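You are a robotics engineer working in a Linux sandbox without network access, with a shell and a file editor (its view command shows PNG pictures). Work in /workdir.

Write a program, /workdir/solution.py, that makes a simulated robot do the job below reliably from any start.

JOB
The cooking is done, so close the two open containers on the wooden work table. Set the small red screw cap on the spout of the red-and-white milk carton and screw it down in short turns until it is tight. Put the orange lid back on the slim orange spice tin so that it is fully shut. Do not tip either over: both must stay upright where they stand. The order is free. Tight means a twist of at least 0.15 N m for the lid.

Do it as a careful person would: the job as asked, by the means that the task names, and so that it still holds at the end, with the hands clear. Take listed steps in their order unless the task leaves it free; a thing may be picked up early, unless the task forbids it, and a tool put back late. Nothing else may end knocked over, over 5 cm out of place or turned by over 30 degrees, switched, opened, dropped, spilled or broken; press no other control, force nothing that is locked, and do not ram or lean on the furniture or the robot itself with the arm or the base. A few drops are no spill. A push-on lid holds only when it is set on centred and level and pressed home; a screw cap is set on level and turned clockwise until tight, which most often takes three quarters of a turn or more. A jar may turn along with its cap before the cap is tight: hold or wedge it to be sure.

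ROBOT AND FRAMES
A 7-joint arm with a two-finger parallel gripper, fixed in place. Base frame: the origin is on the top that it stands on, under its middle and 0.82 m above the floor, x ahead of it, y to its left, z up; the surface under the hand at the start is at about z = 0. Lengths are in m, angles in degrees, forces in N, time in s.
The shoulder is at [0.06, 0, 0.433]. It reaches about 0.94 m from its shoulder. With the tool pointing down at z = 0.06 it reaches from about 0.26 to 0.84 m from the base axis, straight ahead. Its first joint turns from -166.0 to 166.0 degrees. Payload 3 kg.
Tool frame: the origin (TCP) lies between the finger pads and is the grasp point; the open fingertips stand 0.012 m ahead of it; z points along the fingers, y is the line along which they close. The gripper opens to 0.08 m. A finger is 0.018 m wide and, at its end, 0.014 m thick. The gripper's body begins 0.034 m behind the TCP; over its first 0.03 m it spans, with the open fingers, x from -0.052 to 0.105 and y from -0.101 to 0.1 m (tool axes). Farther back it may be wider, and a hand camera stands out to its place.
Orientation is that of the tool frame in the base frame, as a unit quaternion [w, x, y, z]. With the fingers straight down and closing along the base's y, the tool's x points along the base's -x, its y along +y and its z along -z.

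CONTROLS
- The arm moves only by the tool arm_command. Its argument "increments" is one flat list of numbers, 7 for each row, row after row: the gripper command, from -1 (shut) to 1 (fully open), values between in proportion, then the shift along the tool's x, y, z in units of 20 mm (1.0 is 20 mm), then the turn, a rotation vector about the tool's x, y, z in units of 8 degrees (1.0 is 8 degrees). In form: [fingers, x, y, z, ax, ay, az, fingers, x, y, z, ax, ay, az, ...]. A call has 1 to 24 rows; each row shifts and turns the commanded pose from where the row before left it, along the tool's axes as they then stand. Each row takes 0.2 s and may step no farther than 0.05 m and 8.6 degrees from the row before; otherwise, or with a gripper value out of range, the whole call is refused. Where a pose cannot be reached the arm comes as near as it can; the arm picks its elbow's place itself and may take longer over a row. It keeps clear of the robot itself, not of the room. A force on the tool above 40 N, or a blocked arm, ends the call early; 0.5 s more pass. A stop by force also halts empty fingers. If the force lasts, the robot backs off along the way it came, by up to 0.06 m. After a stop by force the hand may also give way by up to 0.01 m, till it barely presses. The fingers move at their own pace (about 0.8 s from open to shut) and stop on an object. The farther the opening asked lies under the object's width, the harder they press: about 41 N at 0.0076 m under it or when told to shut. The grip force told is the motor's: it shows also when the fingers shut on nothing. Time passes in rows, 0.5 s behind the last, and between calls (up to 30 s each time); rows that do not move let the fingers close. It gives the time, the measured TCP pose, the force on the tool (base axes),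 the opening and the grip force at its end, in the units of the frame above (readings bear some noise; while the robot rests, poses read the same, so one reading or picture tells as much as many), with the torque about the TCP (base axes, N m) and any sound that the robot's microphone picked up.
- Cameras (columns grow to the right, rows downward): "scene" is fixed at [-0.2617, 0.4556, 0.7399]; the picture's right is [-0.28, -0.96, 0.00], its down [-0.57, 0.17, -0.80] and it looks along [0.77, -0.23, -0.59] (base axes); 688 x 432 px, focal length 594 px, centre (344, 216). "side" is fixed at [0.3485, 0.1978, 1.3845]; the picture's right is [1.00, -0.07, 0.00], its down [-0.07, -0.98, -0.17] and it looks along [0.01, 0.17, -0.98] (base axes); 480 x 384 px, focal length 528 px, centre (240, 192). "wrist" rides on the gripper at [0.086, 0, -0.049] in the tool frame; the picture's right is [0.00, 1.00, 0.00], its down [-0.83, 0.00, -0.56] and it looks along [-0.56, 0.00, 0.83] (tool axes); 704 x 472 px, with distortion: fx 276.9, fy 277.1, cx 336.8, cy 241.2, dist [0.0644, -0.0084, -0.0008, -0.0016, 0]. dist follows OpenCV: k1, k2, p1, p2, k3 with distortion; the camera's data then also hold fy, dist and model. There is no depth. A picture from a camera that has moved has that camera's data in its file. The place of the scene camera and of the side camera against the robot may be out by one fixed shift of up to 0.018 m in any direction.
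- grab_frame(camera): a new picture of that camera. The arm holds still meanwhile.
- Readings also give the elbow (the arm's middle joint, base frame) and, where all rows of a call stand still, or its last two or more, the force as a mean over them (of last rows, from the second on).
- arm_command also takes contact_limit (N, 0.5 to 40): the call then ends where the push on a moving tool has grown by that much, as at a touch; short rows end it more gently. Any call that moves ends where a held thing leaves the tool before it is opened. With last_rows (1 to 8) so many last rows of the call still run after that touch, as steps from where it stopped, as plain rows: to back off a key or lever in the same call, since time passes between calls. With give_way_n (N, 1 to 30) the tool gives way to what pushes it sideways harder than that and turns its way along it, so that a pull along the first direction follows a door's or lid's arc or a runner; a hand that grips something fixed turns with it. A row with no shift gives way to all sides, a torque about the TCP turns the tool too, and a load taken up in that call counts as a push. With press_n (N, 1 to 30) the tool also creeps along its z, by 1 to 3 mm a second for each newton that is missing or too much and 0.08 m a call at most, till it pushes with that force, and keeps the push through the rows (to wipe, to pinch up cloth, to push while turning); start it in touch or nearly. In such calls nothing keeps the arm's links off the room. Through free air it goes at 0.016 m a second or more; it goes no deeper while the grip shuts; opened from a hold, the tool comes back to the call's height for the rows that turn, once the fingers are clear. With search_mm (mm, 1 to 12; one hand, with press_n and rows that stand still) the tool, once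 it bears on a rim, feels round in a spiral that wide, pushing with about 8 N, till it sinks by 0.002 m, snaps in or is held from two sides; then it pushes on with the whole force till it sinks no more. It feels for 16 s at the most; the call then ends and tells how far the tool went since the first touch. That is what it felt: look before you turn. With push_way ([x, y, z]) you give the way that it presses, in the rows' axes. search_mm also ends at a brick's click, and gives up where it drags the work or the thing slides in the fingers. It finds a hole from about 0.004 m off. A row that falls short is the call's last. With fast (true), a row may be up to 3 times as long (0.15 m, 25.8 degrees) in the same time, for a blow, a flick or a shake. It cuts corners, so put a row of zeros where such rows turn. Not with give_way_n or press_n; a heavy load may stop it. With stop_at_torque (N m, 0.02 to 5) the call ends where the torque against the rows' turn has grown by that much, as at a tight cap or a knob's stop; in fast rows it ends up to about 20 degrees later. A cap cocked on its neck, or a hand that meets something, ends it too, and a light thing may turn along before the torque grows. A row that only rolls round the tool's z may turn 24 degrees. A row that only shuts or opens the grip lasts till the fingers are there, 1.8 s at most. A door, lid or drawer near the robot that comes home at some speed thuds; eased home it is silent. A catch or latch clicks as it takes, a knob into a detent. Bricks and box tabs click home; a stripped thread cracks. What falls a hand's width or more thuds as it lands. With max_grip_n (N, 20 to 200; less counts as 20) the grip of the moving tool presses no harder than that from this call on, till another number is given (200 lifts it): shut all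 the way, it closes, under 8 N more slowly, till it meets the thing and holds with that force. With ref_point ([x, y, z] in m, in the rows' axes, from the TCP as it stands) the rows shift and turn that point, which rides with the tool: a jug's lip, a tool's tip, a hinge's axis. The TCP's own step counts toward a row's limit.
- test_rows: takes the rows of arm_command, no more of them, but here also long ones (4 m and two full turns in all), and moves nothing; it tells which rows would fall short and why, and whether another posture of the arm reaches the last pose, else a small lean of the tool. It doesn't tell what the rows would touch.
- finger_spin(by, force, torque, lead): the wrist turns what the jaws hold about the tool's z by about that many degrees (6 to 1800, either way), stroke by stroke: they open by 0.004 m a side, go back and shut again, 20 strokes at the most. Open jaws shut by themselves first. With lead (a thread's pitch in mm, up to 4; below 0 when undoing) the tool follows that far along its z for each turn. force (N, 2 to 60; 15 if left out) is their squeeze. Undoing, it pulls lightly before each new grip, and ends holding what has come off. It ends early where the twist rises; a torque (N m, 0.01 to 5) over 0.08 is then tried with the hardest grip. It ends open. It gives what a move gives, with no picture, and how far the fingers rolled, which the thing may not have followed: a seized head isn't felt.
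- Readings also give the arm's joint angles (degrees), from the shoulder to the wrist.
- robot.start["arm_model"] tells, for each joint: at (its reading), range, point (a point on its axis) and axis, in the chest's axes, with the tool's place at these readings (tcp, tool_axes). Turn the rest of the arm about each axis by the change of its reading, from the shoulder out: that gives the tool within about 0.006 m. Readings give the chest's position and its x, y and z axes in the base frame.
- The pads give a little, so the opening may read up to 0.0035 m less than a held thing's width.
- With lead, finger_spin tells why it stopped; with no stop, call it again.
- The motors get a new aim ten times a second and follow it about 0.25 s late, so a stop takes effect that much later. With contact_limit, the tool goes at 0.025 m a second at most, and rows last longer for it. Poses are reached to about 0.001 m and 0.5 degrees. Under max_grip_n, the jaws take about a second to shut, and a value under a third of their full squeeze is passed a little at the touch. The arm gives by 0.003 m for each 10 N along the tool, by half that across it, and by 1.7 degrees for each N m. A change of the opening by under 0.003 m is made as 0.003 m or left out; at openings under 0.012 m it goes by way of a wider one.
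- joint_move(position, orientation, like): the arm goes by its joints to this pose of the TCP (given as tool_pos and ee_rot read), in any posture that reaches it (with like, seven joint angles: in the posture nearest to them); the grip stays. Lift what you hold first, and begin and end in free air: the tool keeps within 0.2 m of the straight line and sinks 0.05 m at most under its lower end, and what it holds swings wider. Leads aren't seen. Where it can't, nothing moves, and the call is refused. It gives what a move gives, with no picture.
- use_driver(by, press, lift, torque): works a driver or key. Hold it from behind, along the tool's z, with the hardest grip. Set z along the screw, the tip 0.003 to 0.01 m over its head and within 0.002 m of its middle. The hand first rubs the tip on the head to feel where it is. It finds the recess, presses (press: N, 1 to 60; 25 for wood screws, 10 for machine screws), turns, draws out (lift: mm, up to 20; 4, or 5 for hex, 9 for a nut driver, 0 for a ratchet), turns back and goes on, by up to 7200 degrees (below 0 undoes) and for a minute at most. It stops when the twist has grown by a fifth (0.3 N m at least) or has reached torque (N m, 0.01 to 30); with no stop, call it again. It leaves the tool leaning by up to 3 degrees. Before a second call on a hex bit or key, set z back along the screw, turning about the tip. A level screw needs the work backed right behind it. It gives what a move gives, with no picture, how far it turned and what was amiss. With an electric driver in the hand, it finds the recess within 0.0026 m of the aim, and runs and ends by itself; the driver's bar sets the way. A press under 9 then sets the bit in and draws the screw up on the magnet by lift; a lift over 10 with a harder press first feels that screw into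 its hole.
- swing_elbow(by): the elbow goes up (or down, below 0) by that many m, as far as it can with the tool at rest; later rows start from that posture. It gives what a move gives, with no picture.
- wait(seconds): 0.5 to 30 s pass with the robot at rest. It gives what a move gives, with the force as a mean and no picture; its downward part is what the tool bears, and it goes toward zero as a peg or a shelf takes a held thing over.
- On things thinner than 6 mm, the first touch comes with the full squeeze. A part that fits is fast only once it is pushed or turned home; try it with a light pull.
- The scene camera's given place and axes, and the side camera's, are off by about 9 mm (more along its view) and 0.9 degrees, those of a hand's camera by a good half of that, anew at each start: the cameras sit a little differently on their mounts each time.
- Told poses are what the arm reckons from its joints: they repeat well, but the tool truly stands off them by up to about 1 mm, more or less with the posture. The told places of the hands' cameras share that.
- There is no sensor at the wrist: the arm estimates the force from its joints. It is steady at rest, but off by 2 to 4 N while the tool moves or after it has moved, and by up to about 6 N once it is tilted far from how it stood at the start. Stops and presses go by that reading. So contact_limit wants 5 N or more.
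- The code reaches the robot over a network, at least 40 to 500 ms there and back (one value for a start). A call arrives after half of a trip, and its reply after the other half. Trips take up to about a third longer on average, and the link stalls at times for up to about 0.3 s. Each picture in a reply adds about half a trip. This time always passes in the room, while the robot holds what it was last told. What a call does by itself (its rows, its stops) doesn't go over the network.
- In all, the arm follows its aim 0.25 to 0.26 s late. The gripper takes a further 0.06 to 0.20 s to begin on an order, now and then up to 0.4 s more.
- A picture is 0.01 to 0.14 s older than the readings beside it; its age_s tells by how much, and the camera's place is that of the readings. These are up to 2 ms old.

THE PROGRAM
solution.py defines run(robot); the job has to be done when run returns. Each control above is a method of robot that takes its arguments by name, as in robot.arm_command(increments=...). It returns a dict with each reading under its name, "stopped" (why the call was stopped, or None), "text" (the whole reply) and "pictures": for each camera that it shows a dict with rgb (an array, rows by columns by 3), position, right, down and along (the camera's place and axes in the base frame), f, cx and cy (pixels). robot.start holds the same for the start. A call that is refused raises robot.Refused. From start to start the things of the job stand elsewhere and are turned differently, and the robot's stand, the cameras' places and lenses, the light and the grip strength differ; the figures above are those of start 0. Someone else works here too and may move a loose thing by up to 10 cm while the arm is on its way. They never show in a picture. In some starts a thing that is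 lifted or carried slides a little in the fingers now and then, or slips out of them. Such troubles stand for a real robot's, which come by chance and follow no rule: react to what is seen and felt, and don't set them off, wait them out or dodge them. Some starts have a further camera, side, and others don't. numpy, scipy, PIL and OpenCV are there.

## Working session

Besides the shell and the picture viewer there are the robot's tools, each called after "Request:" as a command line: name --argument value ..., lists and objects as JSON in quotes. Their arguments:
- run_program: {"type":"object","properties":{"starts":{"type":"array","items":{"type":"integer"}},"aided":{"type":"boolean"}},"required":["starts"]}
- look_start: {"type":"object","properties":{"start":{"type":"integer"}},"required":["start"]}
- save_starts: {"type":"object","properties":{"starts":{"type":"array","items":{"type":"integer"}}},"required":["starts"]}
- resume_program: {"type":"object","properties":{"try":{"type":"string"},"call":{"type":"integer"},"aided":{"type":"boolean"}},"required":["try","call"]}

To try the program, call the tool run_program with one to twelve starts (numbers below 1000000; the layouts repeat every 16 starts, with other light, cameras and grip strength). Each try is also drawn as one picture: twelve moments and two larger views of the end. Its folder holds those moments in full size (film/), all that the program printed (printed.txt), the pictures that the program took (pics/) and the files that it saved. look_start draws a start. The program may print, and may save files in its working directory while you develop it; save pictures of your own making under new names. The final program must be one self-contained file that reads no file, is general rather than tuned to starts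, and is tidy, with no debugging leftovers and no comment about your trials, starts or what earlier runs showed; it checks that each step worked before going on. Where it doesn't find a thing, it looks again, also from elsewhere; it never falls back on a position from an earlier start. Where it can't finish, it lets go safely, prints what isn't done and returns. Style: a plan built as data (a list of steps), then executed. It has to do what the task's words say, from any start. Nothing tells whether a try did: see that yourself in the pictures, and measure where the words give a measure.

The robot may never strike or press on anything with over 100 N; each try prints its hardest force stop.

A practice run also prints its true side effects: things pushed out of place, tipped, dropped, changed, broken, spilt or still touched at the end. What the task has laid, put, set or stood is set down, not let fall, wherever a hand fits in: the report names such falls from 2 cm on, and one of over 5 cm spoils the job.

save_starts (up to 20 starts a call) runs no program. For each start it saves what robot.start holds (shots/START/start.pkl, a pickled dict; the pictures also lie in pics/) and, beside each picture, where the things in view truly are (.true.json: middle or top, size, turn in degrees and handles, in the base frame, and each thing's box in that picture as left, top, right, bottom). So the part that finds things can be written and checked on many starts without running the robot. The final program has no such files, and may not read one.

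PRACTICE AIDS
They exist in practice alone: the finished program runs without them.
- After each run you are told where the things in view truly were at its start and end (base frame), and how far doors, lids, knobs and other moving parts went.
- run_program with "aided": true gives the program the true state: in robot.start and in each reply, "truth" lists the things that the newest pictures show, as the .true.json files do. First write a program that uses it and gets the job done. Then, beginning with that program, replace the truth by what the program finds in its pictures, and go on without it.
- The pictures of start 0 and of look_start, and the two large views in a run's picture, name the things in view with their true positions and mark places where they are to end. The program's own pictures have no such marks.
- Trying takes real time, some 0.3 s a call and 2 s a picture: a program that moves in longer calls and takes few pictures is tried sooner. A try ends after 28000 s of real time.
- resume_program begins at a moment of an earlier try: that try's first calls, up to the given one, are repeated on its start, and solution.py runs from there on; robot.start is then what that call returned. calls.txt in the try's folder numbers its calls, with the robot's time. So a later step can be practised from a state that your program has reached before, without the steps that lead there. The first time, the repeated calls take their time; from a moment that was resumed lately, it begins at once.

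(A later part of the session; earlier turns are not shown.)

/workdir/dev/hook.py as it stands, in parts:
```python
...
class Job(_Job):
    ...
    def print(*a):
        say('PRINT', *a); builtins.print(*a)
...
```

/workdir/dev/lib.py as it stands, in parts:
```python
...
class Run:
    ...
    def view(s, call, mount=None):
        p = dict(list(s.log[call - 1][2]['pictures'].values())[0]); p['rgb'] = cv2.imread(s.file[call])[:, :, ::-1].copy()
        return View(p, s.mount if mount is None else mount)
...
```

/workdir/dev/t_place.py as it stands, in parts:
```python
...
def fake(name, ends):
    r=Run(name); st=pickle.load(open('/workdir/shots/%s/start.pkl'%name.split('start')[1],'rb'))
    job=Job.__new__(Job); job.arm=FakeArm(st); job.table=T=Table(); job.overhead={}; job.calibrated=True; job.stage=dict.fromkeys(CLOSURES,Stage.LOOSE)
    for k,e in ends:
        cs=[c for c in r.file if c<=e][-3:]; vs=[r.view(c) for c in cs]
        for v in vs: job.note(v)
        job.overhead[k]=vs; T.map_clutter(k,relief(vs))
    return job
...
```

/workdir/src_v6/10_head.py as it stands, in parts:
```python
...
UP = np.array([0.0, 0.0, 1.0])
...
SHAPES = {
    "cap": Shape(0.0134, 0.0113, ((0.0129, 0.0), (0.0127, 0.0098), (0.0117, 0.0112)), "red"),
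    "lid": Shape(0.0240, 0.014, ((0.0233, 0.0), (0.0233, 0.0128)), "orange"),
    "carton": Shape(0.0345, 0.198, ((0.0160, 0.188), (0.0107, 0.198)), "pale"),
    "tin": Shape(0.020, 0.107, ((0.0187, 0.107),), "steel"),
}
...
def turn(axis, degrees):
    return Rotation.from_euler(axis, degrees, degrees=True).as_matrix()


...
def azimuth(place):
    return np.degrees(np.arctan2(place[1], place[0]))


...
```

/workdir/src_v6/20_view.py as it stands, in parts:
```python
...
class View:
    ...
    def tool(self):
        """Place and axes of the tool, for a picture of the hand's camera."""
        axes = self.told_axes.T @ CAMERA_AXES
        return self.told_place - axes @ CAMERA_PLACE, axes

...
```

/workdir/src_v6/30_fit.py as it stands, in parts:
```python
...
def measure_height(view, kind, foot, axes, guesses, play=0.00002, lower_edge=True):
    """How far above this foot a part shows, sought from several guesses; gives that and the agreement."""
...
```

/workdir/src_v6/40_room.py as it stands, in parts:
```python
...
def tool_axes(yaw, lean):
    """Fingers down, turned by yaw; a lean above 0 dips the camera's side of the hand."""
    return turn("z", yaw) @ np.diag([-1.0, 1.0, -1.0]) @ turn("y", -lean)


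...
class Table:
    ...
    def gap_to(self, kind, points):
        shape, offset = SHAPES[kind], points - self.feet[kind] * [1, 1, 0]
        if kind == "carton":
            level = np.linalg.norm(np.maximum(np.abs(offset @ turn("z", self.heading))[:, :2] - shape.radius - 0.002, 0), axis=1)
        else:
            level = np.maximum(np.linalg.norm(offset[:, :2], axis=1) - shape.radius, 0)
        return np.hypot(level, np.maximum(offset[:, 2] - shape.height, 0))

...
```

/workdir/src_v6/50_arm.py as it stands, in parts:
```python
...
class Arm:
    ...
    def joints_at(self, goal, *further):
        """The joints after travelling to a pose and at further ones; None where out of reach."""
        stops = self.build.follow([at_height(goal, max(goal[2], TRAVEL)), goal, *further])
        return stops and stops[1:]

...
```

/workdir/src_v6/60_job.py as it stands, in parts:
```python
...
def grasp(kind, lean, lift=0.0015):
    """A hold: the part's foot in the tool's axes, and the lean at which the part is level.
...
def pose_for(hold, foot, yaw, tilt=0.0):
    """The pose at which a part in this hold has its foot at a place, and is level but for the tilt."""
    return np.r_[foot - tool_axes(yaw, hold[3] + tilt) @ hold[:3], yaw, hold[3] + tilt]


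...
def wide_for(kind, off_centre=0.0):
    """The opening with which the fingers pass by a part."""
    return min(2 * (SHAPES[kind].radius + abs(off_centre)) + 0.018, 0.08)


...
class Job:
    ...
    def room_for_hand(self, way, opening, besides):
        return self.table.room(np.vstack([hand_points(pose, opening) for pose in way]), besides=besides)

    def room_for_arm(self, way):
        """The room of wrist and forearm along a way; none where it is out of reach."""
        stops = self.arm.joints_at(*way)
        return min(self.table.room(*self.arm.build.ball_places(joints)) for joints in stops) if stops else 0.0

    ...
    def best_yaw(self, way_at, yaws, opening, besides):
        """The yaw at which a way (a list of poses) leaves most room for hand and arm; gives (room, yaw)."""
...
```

Request:
run_program --starts '[65,66,79]'

```text
start 65: the program ran to its end; ended at 284 s after 295 calls; force stops 0; side effects: none; picture: runs/032_start65/film.png
truly, at the start (base frame, m): milk carton middle [0.229, 0.286, 0.099], turned 59.0 degrees; cinnamon tin middle [0.535, 0.547, 0.054], turned -53.0 degrees
truly, at the end (base frame, m): milk carton middle [0.23, 0.285, 0.099], turned 58.0 degrees; cinnamon tin middle [0.534, 0.547, 0.054], turned -54.0 degrees; cinnamon tin lid middle [0.534, 0.547, 0.103], turned 134.0 degrees; chocolate box middle [0.689, 0.385, 0.05], turned -127.0 degrees; noodle box middle [0.781, 0.463, 0.06], turned -141.0 degrees; lid middle [0.23, 0.285, 0.196], turned -122.0 degrees; green-banded coffee cup middle [0.574, 0.239, 0.029], turned 165.0 degrees
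Both containers are closed.

start 66: the program ran to its end; ended at 292 s after 291 calls; force stops 0; side effects: none; picture: runs/032_start66/film.png
truly, at the start (base frame, m): milk carton middle [0.506, 0.337, 0.099], turned -120.0 degrees; cinnamon tin middle [0.619, 0.479, 0.054], turned 134.0 degrees; cinnamon tin lid middle [0.453, 0.481, 0.007], turned 135.0 degrees; lid middle [0.375, 0.262, 0.006], turned 135.0 degrees
truly, at the end (base frame, m): milk carton middle [0.503, 0.332, 0.099], turned -120.0 degrees; cinnamon tin middle [0.618, 0.479, 0.054], turned 134.0 degrees; cinnamon tin lid middle [0.618, 0.479, 0.103], turned 126.0 degrees; lid middle [0.503, 0.332, 0.196], turned -72.0 degrees; chocolate box middle [0.689, 0.385, 0.05], turned -127.0 degrees; noodle box middle [0.781, 0.463, 0.06], turned -141.0 degrees; green-banded coffee cup middle [0.574, 0.239, 0.029], turned 165.0 degrees; brass weight middle [0.845, 0.301, 0.022], turned -135.0 degrees; brass weight middle [0.813, 0.269, 0.018], turned -135.0 degrees; brass weight middle [0.884, 0.339, 0.03], turned -135.0 degrees; brass weight middle [0.788, 0.244, 0.014], turned -135.0 degrees; brass weight middle [0.93, 0.385, 0.038], turned -135.0 degrees; glazed bowl middle [0.47, 0.166, 0.025], turned -42.0 degrees
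truly, parts that move: left table drawer slides from 0 (shut) to 328 (open) mm: 0 at the start, 0 to 0 on the way, 0 at the end; coffee mill wheel turns from 0 (shut) to 360 (open) degrees: 0 at the start, 0 to 0 on the way, 0 at the end
Both containers are closed.

start 79: the program ran to its end; ended at 384 s after 374 calls; force stops 0; side effects: none; picture: runs/032_start79/film.png
truly, at the start (base frame, m): milk carton middle [0.317, 0.233, 0.099], turned -46.0 degrees; cinnamon tin middle [0.587, 0.511, 0.054], turned -31.0 degrees; lid middle [0.375, 0.262, 0.006], turned 135.0 degrees; cinnamon tin lid middle [0.453, 0.481, 0.007], turned 135.0 degrees; glazed bowl middle [0.47, 0.166, 0.025], turned -42.0 degrees; unshelled almond middle [0.366, 0.082, 0.015], turned -131.0 degrees
truly, at the end (base frame, m): milk carton middle [0.316, 0.234, 0.099], turned -45.0 degrees; cinnamon tin middle [0.587, 0.51, 0.054], turned -30.0 degrees; cinnamon tin lid middle [0.587, 0.51, 0.103], turned 141.0 degrees; chocolate box middle [0.689, 0.385, 0.05], turned -127.0 degrees; noodle box middle [0.781, 0.463, 0.06], turned -141.0 degrees; green-banded coffee cup middle [0.574, 0.239, 0.029], turned 165.0 degrees; lid middle [0.316, 0.234, 0.196], turned 130.0 degrees; brass weight middle [0.845, 0.301, 0.022], turned -135.0 degrees; brass weight middle [0.813, 0.269, 0.018], turned -135.0 degrees; brass weight middle [0.884, 0.339, 0.03], turned -135.0 degrees; brass weight middle [0.788, 0.244, 0.014], turned -135.0 degrees
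truly, parts that move: left table drawer slides from 0 (shut) to 328 (open) mm: 0 at the start, 0 to 0 on the way, 0 at the end; coffee mill wheel turns from 0 (shut) to 360 (open) degrees: 0 at the start, 0 to 0 on the way, 0 at the end
Could not pick up the cap: there is no room for the hand at the cap
Could not set the cap on the spout: the arm did not get there: stopped in row 5: the held thing left the tool; the commanded pose is now the measured one
Could not pick up the cap: the arm did not get there: stopped in row 11: the held thing left the tool; the commanded pose is now the measured one
Both containers are closed.
```

View /workdir/runs/032_start79/film.png

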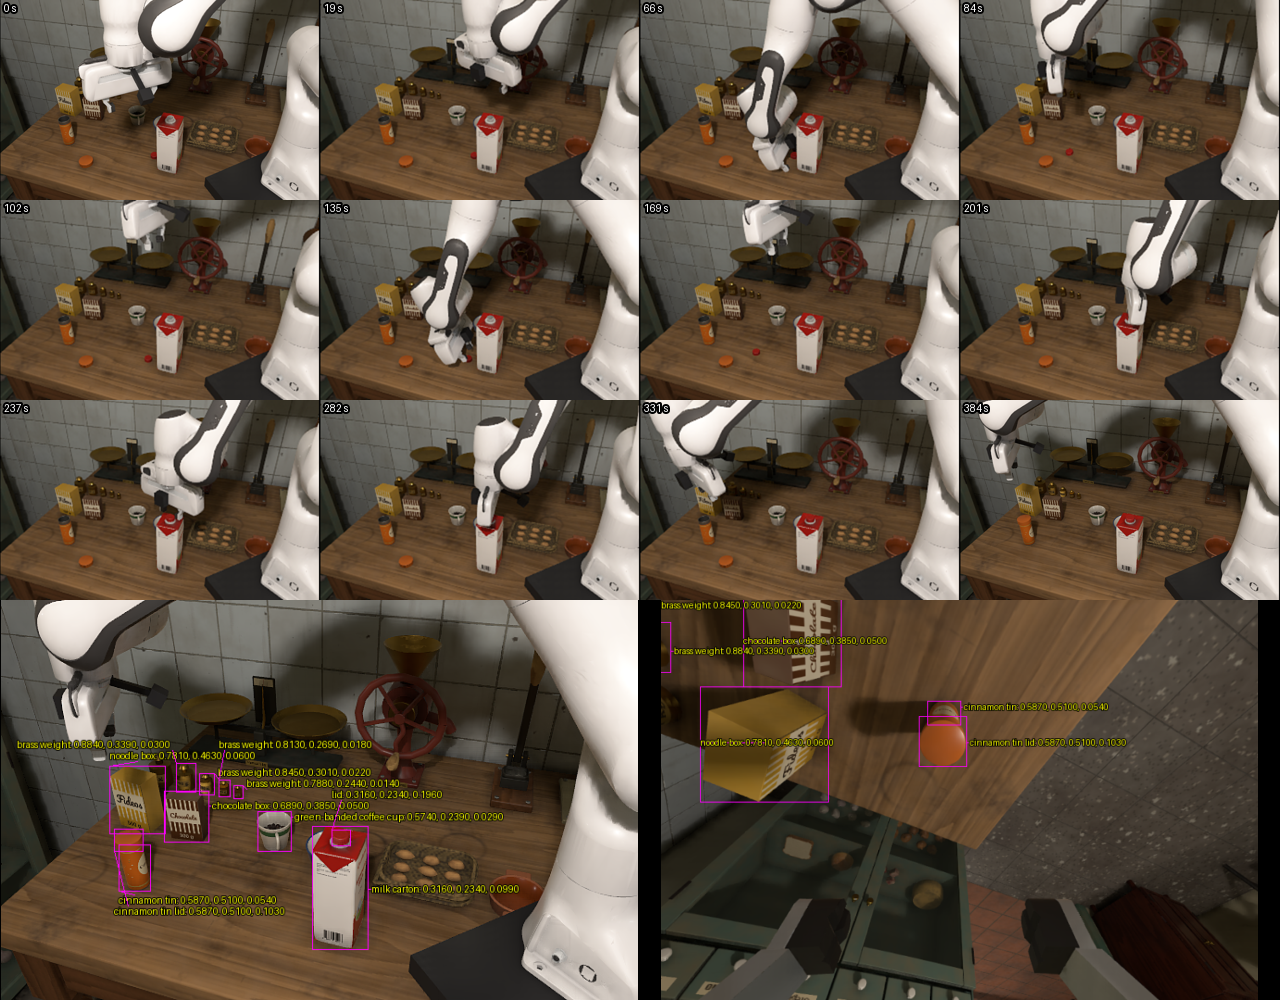

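```bash
cd /workdir && ls runs/032_start79 && head -c 1500 runs/032_start79/calls.txt && grep -n -i "left the" runs/032_start79/calls.txt | cut -c1-300
```

```text
calls.txt
film
film.png
pics
printed.txt
solution.py
1 0.1 s grab_frame
2 1.9 s arm_command
3 3.2 s joint_move
4 3.2 s grab_frame
5 3.4 s grab_frame
6 4.7 s arm_command
7 4.8 s grab_frame
8 7.2 s arm_command
9 7.3 s grab_frame
10 10.3 s arm_command
11 10.4 s grab_frame
12 13.5 s arm_command
13 13.5 s grab_frame
14 15.4 s arm_command
15 15.4 s grab_frame
16 16.6 s arm_command
17 16.7 s grab_frame
18 17.7 s arm_command
19 17.8 s grab_frame
20 18.8 s arm_command
21 18.9 s grab_frame
22 21.2 s arm_command
23 21.3 s grab_frame
24 22.3 s arm_command
25 22.4 s grab_frame
26 23.4 s arm_command
27 23.5 s grab_frame
28 37.5 s grab_frame
29 38.6 s arm_command
30 38.6 s grab_frame
31 39.6 s arm_command
32 39.7 s grab_frame
33 40.7 s arm_command
34 40.8 s grab_frame
35 59.1 s arm_command
36 59.1 s grab_frame
37 61.3 s arm_command
38 61.3 s grab_frame
39 62.8 s arm_command
40 62.9 s grab_frame
41 64.0 s arm_command
42 64.0 s grab_frame
43 65.9 s arm_command
44 66.0 s grab_frame
45 67.5 s arm_command
46 67.5 s grab_frame
47 68.3 s arm_command
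48 71.7 s arm_command
49 73.5 s arm_command
50 73.6 s grab_frame
51 74.6 s arm_command
52 77.5 s arm_command
53 82.2 s arm_command
54 83.9 s joint_move
55 84.0 s grab_frame
56 84.1 s grab_frame
57 86.2 s arm_command
58 86.3 s grab_frame
59 87.8 s arm_command
60 87.8 s grab_frame
61 88.9 s arm_command
62 89.0 s grab_frame
63 90.8 s arm_command
64 90.9 s grab_frame
65 92.8 s arm_command
66 92.8 s grab_frame
67 96.0 s arm_command
68 96.1 s grab_frame
69 97.7 s arm_command
70 97.8 s grab_frame
71 97.9 s grab
```

```bash
cd /workdir && grep -h "in hand" runs/02[6-9]*/dbg.txt runs/030*/dbg.txt | awk '{print $5, $NF}' | python -c "
import sys,numpy as np
a=np.array([[float(x) for x in l.split()] for l in sys.stdin if 'None' not in l and len(l.split())==2])
t=np.minimum(a[:,1],180-a[:,1])
print(len(a)); 
for lo,hi in ((0,1.5),(1.5,3),(3,6),(6,90)):
    s=a[(t>=lo)&(t<hi),0]; print(lo,hi,len(s),np.sort(s)[:14], s.max() if len(s) else '')
"; grep -n -B3 -A12 "in hand" runs/030_start54/dbg.txt | cut -c1-190 | sed -n 30,100p; cat dev/t_32.py; cat dev/t_place.py
```

```text
105
0 1.5 100 [0.54 0.56 0.57 0.67 0.72 0.79 0.79 0.79 0.81 0.87 0.87 0.87 0.88 0.89] 1.0
1.5 3 0 [] 
3 6 1 [1.] 1.0
6 90 4 [0.39 0.42 0.98 1.  ] 1.0
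211-[273]   set on: room 0.02 yaw 36.2396693863955
212-[274]    TRUE SLIDE cinnamon tin lid [ 1.1 -0.   6.3 58.1  0.   0.1] -> [ 1.4 -0.1  6.4 28.7  4.   0.2] z 0.263
213-[275]    recognise tin 1.0 [0.8129 0.1133 0.    ] 0.0 err [25.9 27.3]
214-[275]    recognise tin 0.52 [0.7871 0.0863 0.    ] 0.86 err [0.1 0.3]
215-[276]    TRUE SLIDE cinnamon tin lid [ 1.4 -0.1  6.4 28.7  4.   0.2] -> [ 0.8  0.7  6.6 -1.3 11.   0.2] z 0.154
216:[277]    in hand 1.83 0.39 true mid [1.  0.5 6.8] tilt 11
217-[277]    close tin [0.7871 0.0866 0.    ] 0.6 err [0.1 0.6] tool [ 0.7891  0.0871  0.1608 36.3116  0.2042]
218-[284]    stopped: stopped in row 14: the force on the tool changed by as much as was asked; the commanded pose now lies on the row's line, as far along as the tool got [0.7891, 0.0871, 0
219-[286]    lowered [0.0011 0.0003 0.1004] [-1.8, -0.1, 5.5] part [0.788, 0.087, 0.107] tilt 10 cont [0.787, 0.087] yaw 102.0 tilt 1 rel -67.0 [20.4, 60.5, -18.4, 74.9, 22.2, 48.0, -40.5]
220:[289]    in hand 1.97 0.42 true mid [1.1 0.2 7.1] tilt 11
221-[289]    close tin [0.7872 0.0865 0.    ] 0.66 err [0.2 0.5] tool [ 0.7869  0.0865  0.1591 36.3192  0.2114]
222-[299]    lowered [0.0019 0.0018 0.0992] [-1.1, -0.2, 7.0] part [0.789, 0.089, 0.106] tilt 10 cont [0.787, 0.086] yaw 102.0 tilt 0 rel -67.0 [19.8, 60.6, -17.5, 74.6, 21.4, 47.9, -40.0]
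223-[299] STEP press the lid home 367.7
224-[310]     press [ 0.7899  0.0888  0.1118 35.7835  0.1443] 17.56 part [0.789, 0.089, 0.105] tilt 10 cont [0.788, 0.086] yaw 103.0 tilt 0 rel -69.0
225-[340]     press [ 0.7909  0.0897  0.1113 36.2466  0.0596] 16.63 part [0.79, 0.09, 0.105] tilt 10 cont [0.789, 0.087] yaw 106.0 tilt 1 rel -71.0
226-[370]     press [ 0.7881  0.0867  0.1111 36.317   0.1878] 16.45 part [0.787, 0.087, 0.105] tilt 9 cont [0.79, 0.085] yaw 106.0 tilt 0 rel -71.0
227-[396]     press [ 0.7886  0.0903  0.1112 36.2799  0.0463] 17.63 part [0.788, 0.09, 0.105] tilt 10 cont [0.789, 0.086] yaw 105.0 tilt 2 rel -70.0
228-[424]     press [ 0.7903  0.0868  0.1116 36.2803  0.1821] 16.09 part [0.79, 0.087, 0.105] tilt 9 cont [0.79, 0.086] yaw 106.0 tilt 1 rel -71.0
229-[441] PRINT Could not press the lid home: the lid does not snap on
230-[443]    TRUE SLIDE cinnamon tin lid [ 0.6  0.8  6.1 -1.3 10.  -0.4] -> [ 3.   0.  10.8 -7.3  1.  -0.4] z 0.258
231-[444]    TRUE SLIDE cinnamon tin lid [ 3.   0.  10.8 -7.3  1.  -0.4] -> [  2.8   0.3  11.2 -18.4   1.   -0.2] z 0.259
232-[446]    stopped: stopped in row 16: the force on the tool changed by as much as was asked; the commanded pose now lies on the row's line, as far along as the tool got [0.6112, 0.0202, 0
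--
248-[466]    close lid [0.6109 0.0141 0.    ] 0.91 err [0.9 0.1] tool [ 0.6109  0.0135  0.0138 31.8197 -0.3519]
249-[467]    grip 0.0474 39.8
250-[468]    hold [-0.5559  0.     13.6594 -0.3588] true mid [0.4 0.8 6.7] tilt 0 [16.2, 51.0, -10.9, 115.5, 30.1, 16.5, -51.6]
251:[470]    in hand -0.34 0.95 true mid [ 0.  -0.3  6.6] tilt 0
252-[470] STEP set the lid on the tin 533.5
253-[470]   set on: room 0.02 yaw 36.13449461506061
254-[472]    recognise tin 1.0 [ 0.8213  0.1064 -0.    ] 0.18 err [31.3 21.4]
255-[472]    recognise tin 0.5 [0.7904 0.0853 0.    ] 0.83 err [0.4 0.3]
256:[474]    in hand -0.42 1.0 true mid [0.2 0.4 6.3] tilt 0
257-[474]    close tin [0.7902 0.0854 0.    ] 0.63 err [0.2 0.4] tool [ 0.7904  0.0849  0.1613 36.1165 -0.587 ]
258-[484]    lowered [0.0001 0.0005 0.097 ] [2.6, -0.8, 7.0] part [0.79, 0.086, 0.104] tilt 0 cont [0.79, 0.085] yaw 106.0 tilt 0 rel -85.0 [20.1, 61.2, -18.3, 73.9, 21.0, 48.5, -39.4]
259-[484] STEP press the lid home 551.1
260-[490]    HEARD snap
261-[499]     press [ 0.7908  0.0853  0.1095 36.1505 -0.3316] 17.83 part [0.791, 0.085, 0.103] tilt 0 cont [0.791, 0.085] yaw 106.0 tilt 0 rel -85.0
262-[508] STEP check the lid 573.1
263-[510]       underside 0.0955 0.67 0.97 part [0.788, 0.085, 0.103] tilt 0 cont [0.788, 0.085] yaw 106.0 tilt 0 rel -85.0
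264-[512] PRINT Both containers are closed.
265-[512] cpu 53.692228333
import sys,time; sys.path.insert(0,'/workdir/dev')
from t_place import *
job=fake('029_start32',(('carton',20),('cap',97))); T=job.table; f=T.feet['cap']
print(T.gap_to('carton',f[None]+0.01*UP), T.heading)
for lean in (0,14,-14,20,-20,25,-25,30,-30,33,-35,-40,-45,-50):
  out=[]
  for off in (0,0.0226,-0.0226):
    for dx in (0,0.006,-0.006):
      hold=grasp('cap',lean)+[dx,off,0,0]
      rooms=[(job.room_for_hand([pose_for(hold,f,y)],wide_for('cap',off),('cap',)),y) for y in yaws_at(f)]
      r,y=max(rooms)
      if r>0: out.append('off%.0f dx%.0f: %.1f@%.0f arm %.1f'%(off*1e3,dx*1e3,r*1e3,y,1e3*job.room_for_arm([pose_for(hold,f,y)])))
  print(lean,out)
import sys,time; sys.path.insert(0,'/workdir/dev')
import lib
from lib import *
class FakeArm(Arm):
    def __init__(s,st): s.build=Build(st)
def fake(name, ends):
    r=Run(name); st=pickle.load(open('/workdir/shots/%s/start.pkl'%name.split('start')[1],'rb'))
    job=Job.__new__(Job); job.arm=FakeArm(st); job.table=T=Table(); job.overhead={}; job.calibrated=True; job.stage=dict.fromkeys(CLOSURES,Stage.LOOSE)
    for k,e in ends:
        cs=[c for c in r.file if c<=e][-3:]; vs=[r.view(c) for c in cs]
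        for v in vs: job.note(v)
        job.overhead[k]=vs; T.map_clutter(k,relief(vs))
    return job
if __name__=='__main__':
  for name,e in (('029_start32',97),('029_start43',71),('029_start46',61),('029_start38',85),('029_start47',88)):
    txt=open('/workdir/runs/%s/dbg.txt'%name).read()
    import re
    e0=int(re.search(r'\[(\d+)\] STEP see that the cap',txt).group(1))
    job=fake(name,(('carton',e0),('cap',e))); print(name,job.table.feet)
    t=time.time(); _,hold,yaw=job.best_hold('cap',lambda h: job.yaw_on_table('cap',h,job.table.feet['cap'])); print('  hold',hold,yaw,round(time.time()-t,1))
    if hold is None: continue
    t=time.time(); ch=job.best_place('cap',hold,yaw,lambda p: job.yaw_for_turning_over('cap',p)[0]); print('  place',ch,ch and job.yaw_for_turning_over('cap',ch[0]),round(time.time()-t,1))
```

```bash
cd /workdir && grep -n -B14 -A8 "TRUE MOVE" runs/030_start59/dbg.txt | cut -c1-230 | head -60
```

```text
89-[163]       heading 77.3 0.64 tool [ 0.3843  0.4846  0.2061 86.5677  0.5457] 20.2 0.11 part [0.385, 0.484, 0.196] tilt 0 cont [0.385, 0.484] yaw -103.0 tilt 0 rel -12.0
90-[163]     step 20.0 followed -0.0 along 0
91-[165]       heading 73.3 0.7 tool [ 0.3838  0.4855  0.2059 66.7538  0.2592] 23.2 -0.2 part [0.384, 0.485, 0.196] tilt 0 cont [0.384, 0.485] yaw -107.0 tilt 0 rel -27.0
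92-[165]     step 20.0 followed 4.0 along 0
93-[167]       heading 71.0 0.69 tool [ 0.3844  0.4856  0.2062 60.2115  0.2405] 22.2 0.07 part [0.385, 0.485, 0.196] tilt 0 cont [0.385, 0.485] yaw -109.0 tilt 0 rel -32.0
94-[167]     step 7.0 followed 2.3 along 0
95-[169]       heading 64.0 0.68 tool [ 0.3856  0.4832  0.2059 52.7992  0.3919] 22.8 -0.16 part [0.386, 0.483, 0.196] tilt 0 cont [0.386, 0.483] yaw -116.0 tilt 0 rel -32.0
96-[169]     step 7.0 followed 7.0 along 1
97-[171]       heading 56.9 0.69 tool [ 0.3837  0.4826  0.2058 45.7557  0.0086] 24.8 -0.29 part [0.384, 0.482, 0.196] tilt 0 cont [0.384, 0.482] yaw -123.0 tilt 0 rel -32.0
98-[171]     step 7.0 followed 7.1 along 2
99-[173]       heading 49.9 0.69 tool [ 0.382   0.4841  0.2062 38.9327 -0.1398] 22.8 0.12 part [0.383, 0.484, 0.196] tilt 0 cont [0.382, 0.483] yaw -130.0 tilt 1 rel -32.0
100-[173]     step 7.0 followed 7.0 along 3
101-[185]       heading 47.7 0.69 tool [ 0.3846  0.4841  0.2063 38.8163 -0.5794] 1.8 -0.07 part [0.385, 0.484, 0.197] tilt 1 cont [0.383, 0.484] yaw -132.0 tilt 1 rel -32.0
102-[187]       heading 77.6 0.68 tool [ 0.3839  0.4843  0.206  68.9034 -0.4161] 3.7 -0.26 part [0.385, 0.484, 0.196] tilt 1 cont [0.384, 0.484] yaw -102.0 tilt 0 rel -33.0
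103:[188]    TRUE MOVE milk carton [0.384 0.484 0.099] -> [0.375 0.488 0.099] tilt 0
104:[188]    TRUE MOVE lid [0.385 0.484 0.196] -> [0.375 0.487 0.196] tilt 0
105-[188] STEP check the cap 167.7
106-[190]       flange [ 0.3754  0.4828 -0.    ] 0.27 err [ 1.4 -5.2]
107-[190]       underside 0.198 0.0 0.99 part [0.374, 0.488, 0.196] tilt 0 cont [0.374, 0.488] yaw -106.0 tilt 0 rel -32.0
108-[192]       flange [ 0.3766  0.4825 -0.    ] 0.24 err [ 2.6 -5.5]
109-[192]       underside 0.198 0.0 0.96 part [0.374, 0.488, 0.196] tilt 0 cont [0.374, 0.488] yaw -106.0 tilt 0 rel -32.0
110-[194]       flange [0.3837 0.4799 0.    ] 0.26 err [ 9.7 -8.1]
111-[194]       underside 0.198 0.0 0.94 part [0.374, 0.488, 0.196] tilt 0 cont [0.374, 0.488] yaw -106.0 tilt 0 rel -32.0
112-[195] PRINT Could not check the cap: the cap stands too high
```

```bash
cd /workdir && grep "in hand" runs/02[6-9]*/dbg.txt runs/030*/dbg.txt | awk '($NF>=3 && $NF<177) || $5<0.75' | cut -c1-150; cat > dev/t_roll.py <<'E'
import sys,re; sys.path.insert(0,'/workdir/dev')
from lib import *
for d in sorted(glob.glob('/workdir/runs/030*')+glob.glob('/workdir/runs/029*')):
    r=Run(d); kind='cap'; hold=None
    for l in open(d+'/dbg.txt'):
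        if 'STEP find the tin' in l: kind='lid'
        m=re.search(r'(?:hold|SLID to) \[([^\]]*)\]',l)
        if m: hold=np.array(m.group(1).split(),float)/[1e3,1e3,1e3,1]
        m=re.match(r'\[(\d+)\]\s+in hand',l)
        if m:
            c=int(m.group(1)); v=r.view(c); place,axes=v.tool(); out=[]
            for roll in (0,-6,6,-12,12):
                lv=axes@turn('x',roll)@tool_axes(0.0,hold[3]).T
                mid=place+axes@hold[:3]+axes@tool_axes(0.0,hold[3]).T@UP*SHAPES[kind].height/2
                out.append(measure_height(v,kind,mid-lv@UP*SHAPES[kind].height/2,lv,(0.003,0.0,-0.003,-0.006),0.0002)[1])
            out=np.array(out)
            if out[0]<0.85 or out.max()>out[0]+0.03: print(d[-11:],c,kind,out.round(2),l.strip()[-12:])
E
python dev/t_roll.py
```

```text
runs/029_start37/dbg.txt:[66]    in hand -3.09 1.0 true mid [2.3 0.1 9.2] tilt 8
runs/029_start37/dbg.txt:[70]    in hand -0.05 0.98 true mid [2.2 0.3 9.6] tilt 8
runs/029_start38/dbg.txt:[61]    in hand -0.15 0.67 true mid [-0.3 -0.4 11.1] tilt 0
runs/029_start46/dbg.txt:[161]    in hand -3.05 0.72 true mid [ 5.1 -0.   8. ] tilt 0
runs/029_start46/dbg.txt:[179]    in hand -0.43 1.0 true mid [ 6.7 -0.2 14.1] tilt 3
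runs/030_start54/dbg.txt:[277]    in hand 1.83 0.39 true mid [1.  0.5 6.8] tilt 11
runs/030_start54/dbg.txt:[289]    in hand 1.97 0.42 true mid [1.1 0.2 7.1] tilt 11
runs/030_start59/dbg.txt:[330]    in hand 0.01 0.56 true mid [ 1.4 -0.1  8.3] tilt 0
runs/030_start62/dbg.txt:[43]    in hand -1.16 0.57 true mid [-0.4  0.2  9.2] tilt 0
runs/030_start62/dbg.txt:[247]    in hand 0.04 0.54 true mid [1.1 0.  7.7] tilt 0
029_start35 65 cap [0.95 1.   0.95 0.74 0.76]  7.9] tilt 0
029_start35 69 cap [0.79 0.76 0.76 0.55 0.57]  8.5] tilt 0
029_start35 83 cap [0.81 0.81 0.79 0.5  0.5 ]  8.1] tilt 0
029_start38 61 cap [0.67 0.33 0.55 0.4  0.51] 11.1] tilt 0
029_start46 161 lid [0.72 0.64 0.72 0.44 0.51]  8. ] tilt 0
029_start47 66 cap [0.91 0.98 0.95 0.74 0.93]  7.8] tilt 0
030_start54 277 lid [0.39 0.39 0.66 0.38 0.84] 6.8] tilt 11
030_start54 289 lid [0.42 0.42 0.71 0.24 0.82] 7.1] tilt 11
030_start59 330 lid [0.56 0.44 0.38 0.38 0.59]  8.3] tilt 0
030_start61 226 lid [0.77 0.54 0.51 0.33 0.38]  7.7] tilt 0
030_start62 43 cap [0.57 0.55 0.43 0.48 0.36]  9.2] tilt 0
030_start62 247 lid [0.54 0.46 0.41 0.36 0.  ]  7.7] tilt 0
030_start62 251 lid [0.79 0.38 0.59 0.26 0.41]  7.6] tilt 0
```

```bash
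cd /workdir && grep -n "STEP\|lean\|PRINT\|move to\|grasp" runs/030_start63/dbg.txt | head -40 | cut -c1-200; grep -h "lowered" runs/02[6-9]*/dbg.txt runs/030*/dbg.txt | sed 's/.*lowered \[\([^]]*\)\].*/\1/' | awk '$3<0.15{print $3}' | sort -n | tr '\n' ' '
```

```text
1:[1] STEP calibrate the hand's camera 0.0
15:[15] STEP find the carton 19.3
20:[21] STEP see that the cap lies right side up 23.9
26:[27] STEP bring the cap into the open 30.5
27:[27]    lean 0.0 0.0 room 0.02 yaw 66
28:[27]    lean 25.0 0.023 room 0.002 yaw 175
29:[27]    lean 30.0 0.023 room 0.0011 yaw 175
30:[27]    lean 25.0 0.023 room 0.002 yaw 175
31:[27]    lean 30.0 0.023 room 0.0011 yaw 175
32:[27]   move to None
33:[27] STEP pick up the cap 30.5
34:[27]    lean 25.0 0.023 room 0.002 yaw 175
35:[27]    lean 30.0 0.023 room 0.0011 yaw 175
36:[27] PRINT Could not pick up the cap: there is no room for the hand at the cap
37:[28] STEP see that the cap lies right side up 30.5
43:[34] STEP bring the cap into the open 63.8
44:[34]    lean 0.0 0.0 room 0.02 yaw 66
45:[34]    lean 25.0 0.023 room 0.0021 yaw 175
46:[34]    lean 30.0 0.023 room 0.0018 yaw 175
47:[34]    lean -45.0 0.023 room 0.0005 yaw 55
48:[34]    lean 25.0 0.023 room 0.0021 yaw 175
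49:[34]    lean 30.0 0.023 room 0.0018 yaw 175
50:[34]    lean -45.0 0.023 room 0.0005 yaw 55
51:[34]   move to None
52:[34] STEP pick up the cap 63.8
53:[34]    lean 25.0 0.023 room 0.0021 yaw 175
54:[34]    lean 30.0 0.023 room 0.0018 yaw 175
55:[34]    lean -45.0 0.023 room 0.0005 yaw 55
56:[34] PRINT Could not pick up the cap: there is no room for the hand at the cap
57:[35] STEP see that the cap lies right side up 63.8
66:[41] STEP bring the cap into the open 92.2
67:[41]    lean 0.0 0.0 room 0.02 yaw 66
68:[41]    lean 30.0 0.023 room 0.0067 yaw 225
69:[41]    lean -35.0 0.023 room 0.0008 yaw 65
70:[41]    lean -45.0 0.023 room 0.0025 yaw 70
71:[41]    lean 30.0 0.023 room 0.0067 yaw 225
72:[41]    lean -35.0 0.023 room 0.0008 yaw 65
73:[41]    lean -45.0 0.023 room 0.0025 yaw 70
74:[41]   move to (array([0.4635, 0.3939, 0.    ]), np.float64(224.66089472703712), True)
75:[41]   grasp [ 0.0028  0.0226  0.0173 30.    ] 224.66089472703712
0.0959 0.0967 0.0968 0.097 0.097 0.097 0.097 0.097 0.097 0.097 0.097 0.097 0.0971 0.0971 0.0971 0.0971 0.0972 0.0972 0.0972 0.0973 0.0974 0.0976 0.0976 0.0992 0.1004 0.1007 0.1027 
```

```bash
cd /workdir && sed -i "s#open('/workdir/shots/%s/start.pkl'%name.split('start')\[1\],'rb')#open('/workdir/shots/%d/start.pkl'%(int(name.split('start')[1])%16),'rb')#" dev/t_place.py && cat > dev/t_15.py <<'E'
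import sys,time; sys.path.insert(0,'/workdir/dev')
from t_place import *
job=fake('030_start63',(('carton',21),('cap',27))); T=job.table; f=T.feet['cap']
print(T.feet, T.gap_to('carton',f[None]+0.01*UP), T.heading, azimuth(f))
cl=T.columns
for lean in (14,20,25,30,33,36,-20,-25,-30,-35,-40,-45,-50,-55,-60):
  for off in (0,0.0226,-0.0226):
      hold=grasp('cap',lean)+[0,off,0,0]
      out=[]
      for y in azimuth(f)+np.arange(-160,230,5):
        p=pose_for(hold,f,y)
        T.columns=None; r0=job.room_for_hand([p],wide_for('cap',off),('cap',)); T.columns=cl
        if r0<=0.002: continue
        r1=job.room_for_hand([p],wide_for('cap',off),('cap',))
        st=job.arm.joints_at(p)
        T.columns=None; a0=job.room_for_arm([p]); T.columns=cl; a1=job.room_for_arm([p])
        out.append('%.0f:h%.0f/%.0f %s'%(y,r0*1e3,r1*1e3,'a%.0f/%.0f'%(a0*1e3,a1*1e3) if st else 'X'))
      if out: print(lean,off,' | '.join(out))
E
python dev/t_15.py; python dev/lib.py 030_start63 2 0.9 all 21 27 41 47
```

```text
{'carton': array([0.318 , 0.2325, 0.    ]), 'lid': array([ 0.4507,  0.4763, -0.    ]), 'tin': array([ 0.5816,  0.5061, -0.    ]), 'cap': array([ 0.3757,  0.2597, -0.    ])} [0.0263] 15.011314317942329 34.64740201245922
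25 0 195:h3/-2 a0/0
25 0.0226 175:h4/4 a1/1 | 180:h5/2 a2/2 | 185:h4/-1 a2/2 | 190:h3/-0 a2/2 | 195:h3/-0 a2/2
25 -0.0226 195:h2/-1 a0/0 | 200:h3/-2 a-0/-0 | 205:h4/-1 a-1/-1 | 210:h5/-1 a-2/-2 | 215:h6/-1 a-3/-3 | 220:h5/-2 a-4/-4 | 225:h2/-2 a-6/-6
30 0 175:h3/1 a10/10 | 180:h6/0 a12/12 | 185:h7/-0 a14/14 | 190:h8/0 a15/15 | 195:h9/-1 a14/14 | 200:h8/0 a13/13 | 205:h7/-1 a11/11 | 210:h6/-0 a10/10 | 215:h5/-1 a8/8 | 220:h4/-1 a6/6 | 225:h3/-0 a4/4
30 0.0226 175:h5/1 a15/15 | 180:h8/0 a16/16 | 185:h11/-1 a17/17 | 190:h10/-1 a17/17 | 195:h9/-0 a16/16 | 200:h7/-1 a15/15 | 205:h5/-1 a14/14 | 210:h3/-1 a12/12
30 -0.0226 185:h3/-1 a11/11 | 190:h6/-1 a13/13 | 195:h9/-1 a14/14 | 200:h10/-1 a14/14 | 205:h11/-1 a13/13 | 210:h11/-1 a12/12 | 215:h8/-2 a10/10 | 220:h5/-1 a8/8 | 225:h3/-1 a6/6
33 0 175:h3/-1 a18/18 | 180:h7/0 a20/20 | 185:h11/-0 a20/20 | 190:h12/-0 a20/20 | 195:h14/-1 a20/20 | 200:h12/-1 a20/20 | 205:h11/-1 a20/20 | 210:h10/-1 a19/19 | 215:h9/-1 a17/17 | 220:h6/-1 a15/15 | 225:h3/-1 a13/13
33 0.0226 170:h2/-1 a20/20 | 175:h5/-0 a20/20 | 180:h8/-0 a20/20 | 185:h11/-1 a20/20 | 190:h14/0 a20/20 | 195:h14/-1 a20/20 | 200:h12/-1 a20/20 | 205:h9/-0 a20/20 | 210:h7/0 a20/20 | 215:h4/1 a18/18
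33 -0.0226 180:h4/-1 a16/16 | 185:h7/-1 a20/20 | 190:h10/-1 a20/20 | 195:h13/-1 a20/20 | 200:h14/-1 a20/20 | 205:h14/-1 a20/20 | 210:h11/-1 a20/20 | 215:h8/-1 a19/19 | 220:h6/-1 a16/16 | 225:h4/-1 a14/14
36 0 175:h4/-0 a20/20 | 180:h8/-0 a20/20 | 185:h11/-0 a20/20 | 190:h15/-1 a20/20 | 195:h18/-2 a20/20 | 200:h17/-1 a20/20 | 205:h14/-1 a20/20 | 210:h12/-1 a20/20 | 215:h9/-1 a20/20 | 220:h7/-2 a20/20 | 225:h4/-1 a20/20
36 0.0226 170:h3/-1 a20/20 | 175:h6/0 a20/20 | 180:h9/-1 a20/20 | 185:h12/-0 a20/20 | 190:h15/-1 a20/20 | 195:h18/-0 a20/20 | 200:h16/-1 a20/20 | 205:h14/-1 a20/20 | 210:h11/-0 a20/20 | 215:h8/1 a20/20 | 220:h5/5 a20/20 | 225:h3/3 a20/20
36 -0.0226 175:h5/-1 a20/20 | 180:h8/-2 a20/20 | 185:h11/-1 a20/20 | 190:h14/-2 a20/20 | 195:h18/-1 a20/20 | 200:h17/-2 a20/20 | 205:h15/-1 a20/20 | 210:h12/-1 a20/20 | 215:h9/-1 a20/20 | 220:h6/-1 a20/20 | 225:h4/-1 a20/20 | 230:h2/-1 a20/20
-45 0.0226 50:h4/-1 a20/20 | 55:h2/-0 a20/20
-45 -0.0226 -15:h2/-1 a20/20
-50 0 -0:h3/-1 a20/20 | 5:h4/-1 a20/20 | 10:h5/-1 a20/20 | 15:h6/-1 a20/20 | 20:h5/-1 a20/20 | 25:h4/-1 a20/20 | 30:h3/-1 a20/20
-50 0.0226 10:h3/-2 a20/20 | 15:h6/-1 a20/20 | 20:h7/-1 a20/20 | 25:h7/-1 a20/20 | 30:h8/-1 a20/20 | 35:h9/-1 a20/20 | 40:h10/-1 a20/20 | 45:h8/-1 a20/20 | 50:h5/-1 a20/20 | 55:h3/1 a20/20
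-50 -0.0226 -15:h4/-1 a20/20 | -10:h7/-2 a20/20 | -5:h10/-0 a20/20 | -0:h9/-1 a20/20 | 5:h8/-1 a20/20 | 10:h7/-1 a20/20 | 15:h6/-1 a20/20 | 20:h4/-1 a20/20 | 25:h2/-1 a20/20
-55 0 -15:h3/-2 a20/8 | -10:h6/-2 a20/7 | -5:h10/-1 a20/7 | -0:h13/-1 a20/8 | 5:h15/-2 a20/12 | 10:h17/-1 a20/16 | 15:h18/-1 a20/20 | 20:h17/-1 a20/20 | 25:h16/-2 a20/20 | 30:h14/-1 a20/20 | 35:h13/-1 a20/20 | 40:h12/-1 a20/20 | 45:h10/-1 a20/20 | 50:h6/3 a20/20 | 55:h3/3 a20/20
-55 0.0226 -10:h2/-1 a20/8 | -5:h5/-1 a20/7 | -0:h8/-1 a20/7 | 5:h11/-2 a20/7 | 10:h15/-1 a20/8 | 15:h18/-1 a20/13 | 20:h19/-1 a20/17 | 25:h19/-1 a20/20 | 30:h18/-1 a20/20 | 35:h15/-1 a20/20 | 40:h12/-1 a20/20 | 45:h10/-1 a20/20 | 50:h7/-0 a20/20 | 55:h4/1 a20/20 | 60:h2/2 a20/20
-55 -0.0226 -20:h3/-1 a20/6 | -15:h5/-1 a20/7 | -10:h8/-1 a20/7 | -5:h12/-1 a20/10 | -0:h15/-1 a20/14 | 5:h18/-1 a20/19 | 10:h19/-1 a20/20 | 15:h18/-1 a20/20 | 20:h16/-2 a20/20 | 25:h14/-1 a20/20 | 30:h11/-1 a20/20 | 35:h8/4 a20/20 | 40:h5/5 a20/20 | 45:h3/3 a20/20
-60 0 -15:h5/-2 a20/-8 | -10:h8/-2 a20/-9 | -5:h12/-1 a20/-8 | -0:h16/-1 a20/-7 | 5:h20/-2 a20/-3 | 10:h20/-1 a20/1 | 15:h20/-1 a20/9 | 20:h20/-1 a20/19 | 25:h20/-1 a20/20 | 30:h20/-1 a20/20 | 35:h18/-1 a20/20 | 40:h15/-1 a20/20 | 45:h12/-1 a20/20 | 50:h9/7 a20/20 | 55:h6/6 a20/20 | 60:h2/2 a20/20
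-60 0.0226 -20:h4/-2 a20/-15 | -15:h7/-2 a20/-8 | -10:h9/-1 a20/-7 | -5:h13/-1 a20/-9 | -0:h17/-1 a20/-9 | 5:h20/-2 a20/-9 | 10:h20/-2 a20/-6 | 15:h20/-2 a20/-2 | 20:h20/-1 a20/3 | 25:h20/-2 a20/12 | 30:h20/-2 a20/20 | 35:h18/-2 a20/20 | 40:h15/-2 a20/20 | 45:h12/-1 a20/20 | 50:h9/-1 a20/20 | 55:h6/3 a20/20 | 60:h4/4 a20/20
-60 -0.0226 -20:h5/-1 a20/-10 | -15:h8/-1 a20/-9 | -10:h11/-1 a20/-9 | -5:h14/-1 a20/-5 | -0:h17/-2 a20/-2 | 5:h20/-1 a20/5 | 10:h20/-1 a20/14 | 15:h20/-1 a20/20 | 20:h20/-1 a20/20 | 25:h20/-1 a20/20 | 30:h20/1 a20/20 | 35:h20/3 a20/20 | 40:h18/10 a20/20 | 45:h15/15 a20/20 | 50:h12/12 a20/20 | 55:h9/9 a20/20 | 60:h6/6 a20/20 | 65:h3/3 a20/20
```

View /workdir/v/a.png

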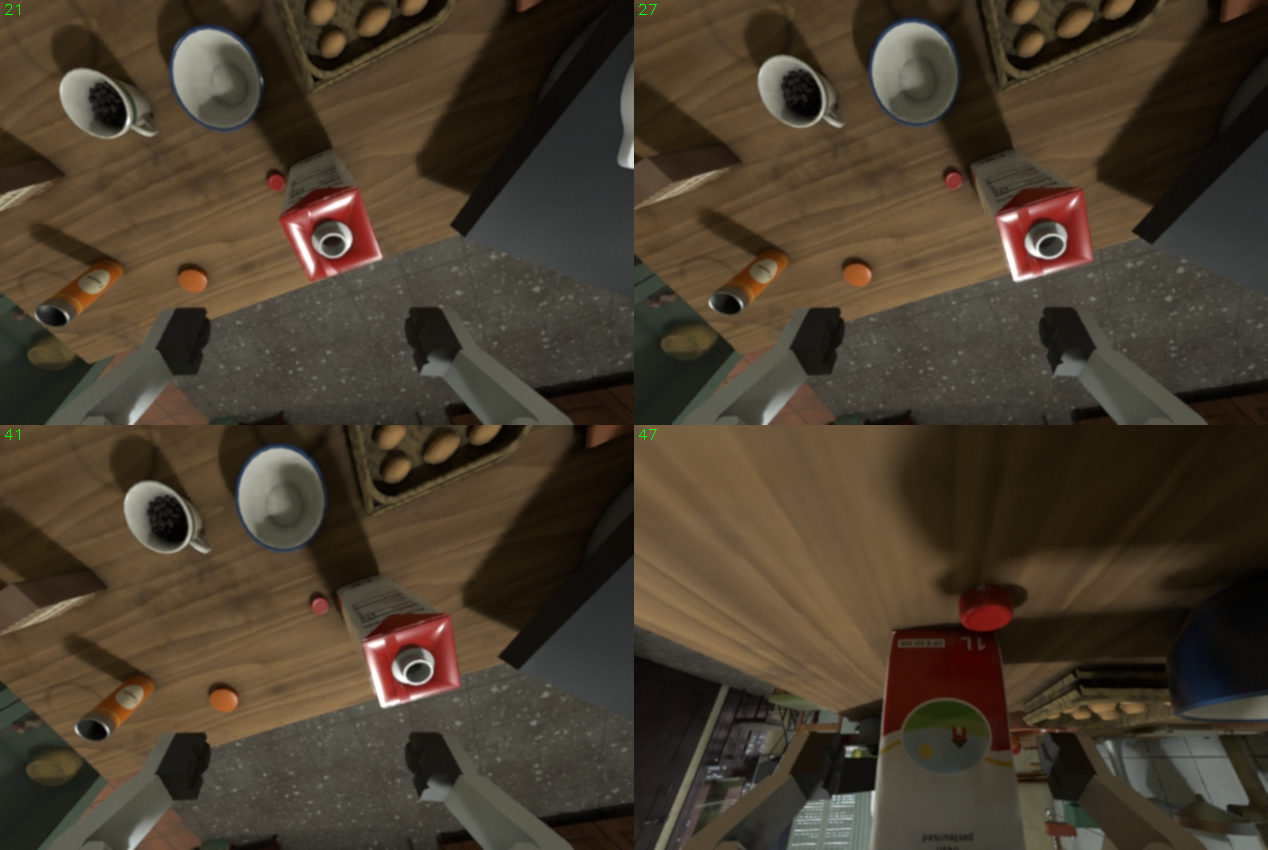

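```bash
cd /workdir && ls -d runs/*start15 runs/*start31 runs/*start47 runs/*start63; cat > dev/t_15b.py <<'E'
import sys,time,re; sys.path.insert(0,'/workdir/dev')
from t_place import *
from multiprocessing import Pool
def cases():
  for d in sorted(glob.glob('/workdir/runs/0[23]*')):
    if int(d.split('start')[1])%16!=15 or not os.path.exists(d+'/dbg.txt'): continue
    txt=open(d+'/dbg.txt').read()
    m=re.search(r'\[(\d+)\] STEP see that the cap',txt)
    if not m: continue
    first=txt.split('grasp')[0]
    for e in re.findall(r'\[(\d+)\] STEP bring the cap',first): yield os.path.basename(d),int(m.group(1)),int(e)
def one(a):
    name,e0,e=a
    job=fake(name,(('carton',e0),('cap',e))); T=job.table; f=T.feet['cap']; res=[]
    for lean in (22.5,25,26.5,28,30,-35,-40,-45,-48):
      for off in (0.0226,0.0241):
        hold=grasp('cap',lean)+[0,off,0,0]
        r,y=job.best_yaw(lambda yaw:[pose_for(hold,f,yaw)],azimuth(f)+np.arange(-95,196,2.5),0.08,('cap',))
        res.append((round(r*1e3,1),lean,off,round(y)))
    return name,e,sorted(res)[::-1][:6]
with Pool(4) as p:
    for r in p.imap(one,list(cases())): print(*r)
E
nproc; time python dev/t_15b.py
```

```text
runs/007_start15
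runs/021_start15
runs/022_start15
runs/023_start15
runs/025_start31
runs/029_start47
runs/030_start63
2
029_start47 31 [(np.float64(7.9), 30, 0.0241, 218), (np.float64(7.7), 30, 0.0226, 220), (np.float64(5.9), 28, 0.0241, 215), (np.float64(5.3), 28, 0.0226, 215), (np.float64(4.8), 26.5, 0.0241, 210), (np.float64(4.5), -48, 0.0241, 68)]
030_start63 27 [(np.float64(4.2), 26.5, 0.0241, 175), (np.float64(3.9), 26.5, 0.0226, 175), (np.float64(3.3), 28, 0.0241, 175), (np.float64(3.1), 28, 0.0226, 175), (np.float64(2.2), 30, 0.0226, 172), (np.float64(2.0), 30, 0.0241, 172)]
030_start63 34 [(np.float64(4.2), 26.5, 0.0241, 175), (np.float64(4.1), 26.5, 0.0226, 175), (np.float64(3.6), 28, 0.0241, 175), (np.float64(3.4), 28, 0.0226, 175), (np.float64(2.2), 30, 0.0226, 172), (np.float64(2.1), 25, 0.0241, 180)]
030_start63 41 [(np.float64(5.4), 26.5, 0.0241, 175), (np.float64(5.1), 26.5, 0.0226, 175), (np.float64(4.5), 28, 0.0241, 175), (np.float64(4.3), 28, 0.0226, 172), (np.float64(2.9), 30, 0.0241, 175), (np.float64(2.7), 30, 0.0226, 172)]
real	0m23.303s
user	0m41.723s
sys	0m2.771s
```

```bash
cd /workdir && for d in runs/0[12]* runs/030* runs/032*; do case $d in runs/029*|runs/027*|runs/028*) continue;; esac; n=$(cat $d/printed.txt 2>/dev/null | grep -c "left the tool\|slipped"); m=$(grep -c "TRUE SLIDE" $d/dbg.txt 2>/dev/null); if [ "$n" != 0 -o "${m:-0}" != 0 ]; then echo "$d slips $n slides $m: $(tail -1 $d/printed.txt | cut -c1-60)"; fi; done; ls runs | wc -l; ls runs | sed 's/_.*//' | uniq -c | tr '\n' ' '
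```

```text
runs/016_start5 slips 1 slides 0: Not done: pick up the cap; set the cap on the spout; screw t
runs/020_start5 slips 0 slides 2: Not done: pick up the lid; set the lid on the tin; press the
runs/023_start5 slips 0 slides 1: Both containers are closed.
runs/024_start0 slips 0 slides 2: Both containers are closed.
runs/024_start1 slips 0 slides 1: Both containers are closed.
runs/024_start12 slips 0 slides 1: Both containers are closed.
runs/024_start3 slips 0 slides 2: Both containers are closed.
runs/024_start9 slips 1 slides 1: Not done: pick up the cap; set the cap on the spout; screw t
runs/025_start16 slips 0 slides 1: Both containers are closed.
runs/025_start18 slips 1 slides 1: Both containers are closed.
runs/025_start20 slips 1 slides 1: Both containers are closed.
runs/025_start22 slips 1 slides 8: Not done: pick up the cap; set the cap on the spout; screw t
runs/025_start26 slips 0 slides 1: Both containers are closed.
runs/025_start29 slips 0 slides 2: Both containers are closed.
runs/030_start48 slips 1 slides 1: Both containers are closed.
runs/030_start54 slips 0 slides 4: Both containers are closed.
runs/030_start55 slips 0 slides 2: Both containers are closed.
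runs/030_start57 slips 0 slides 2: Both containers are closed.
runs/030_start58 slips 0 slides 1: Both containers are closed.
runs/030_start59 slips 0 slides 1: Not done: see that the cap lies right side up; bring the cap
runs/030_start61 slips 0 slides 1: Both containers are closed.
runs/032_start79 slips 2 slides : Both containers are closed.
79
      1 002       1 003       1 004       1 005       1 006       1 007       1 010       1 011       1 012       1 013       1 014       1 015       2 016       1 017       1 018       1 019       4 020       1 021       1 022       4 023       6 024      12 025       1 026       2 027       3 028      12 029      12 030       1 031       3 032 
```

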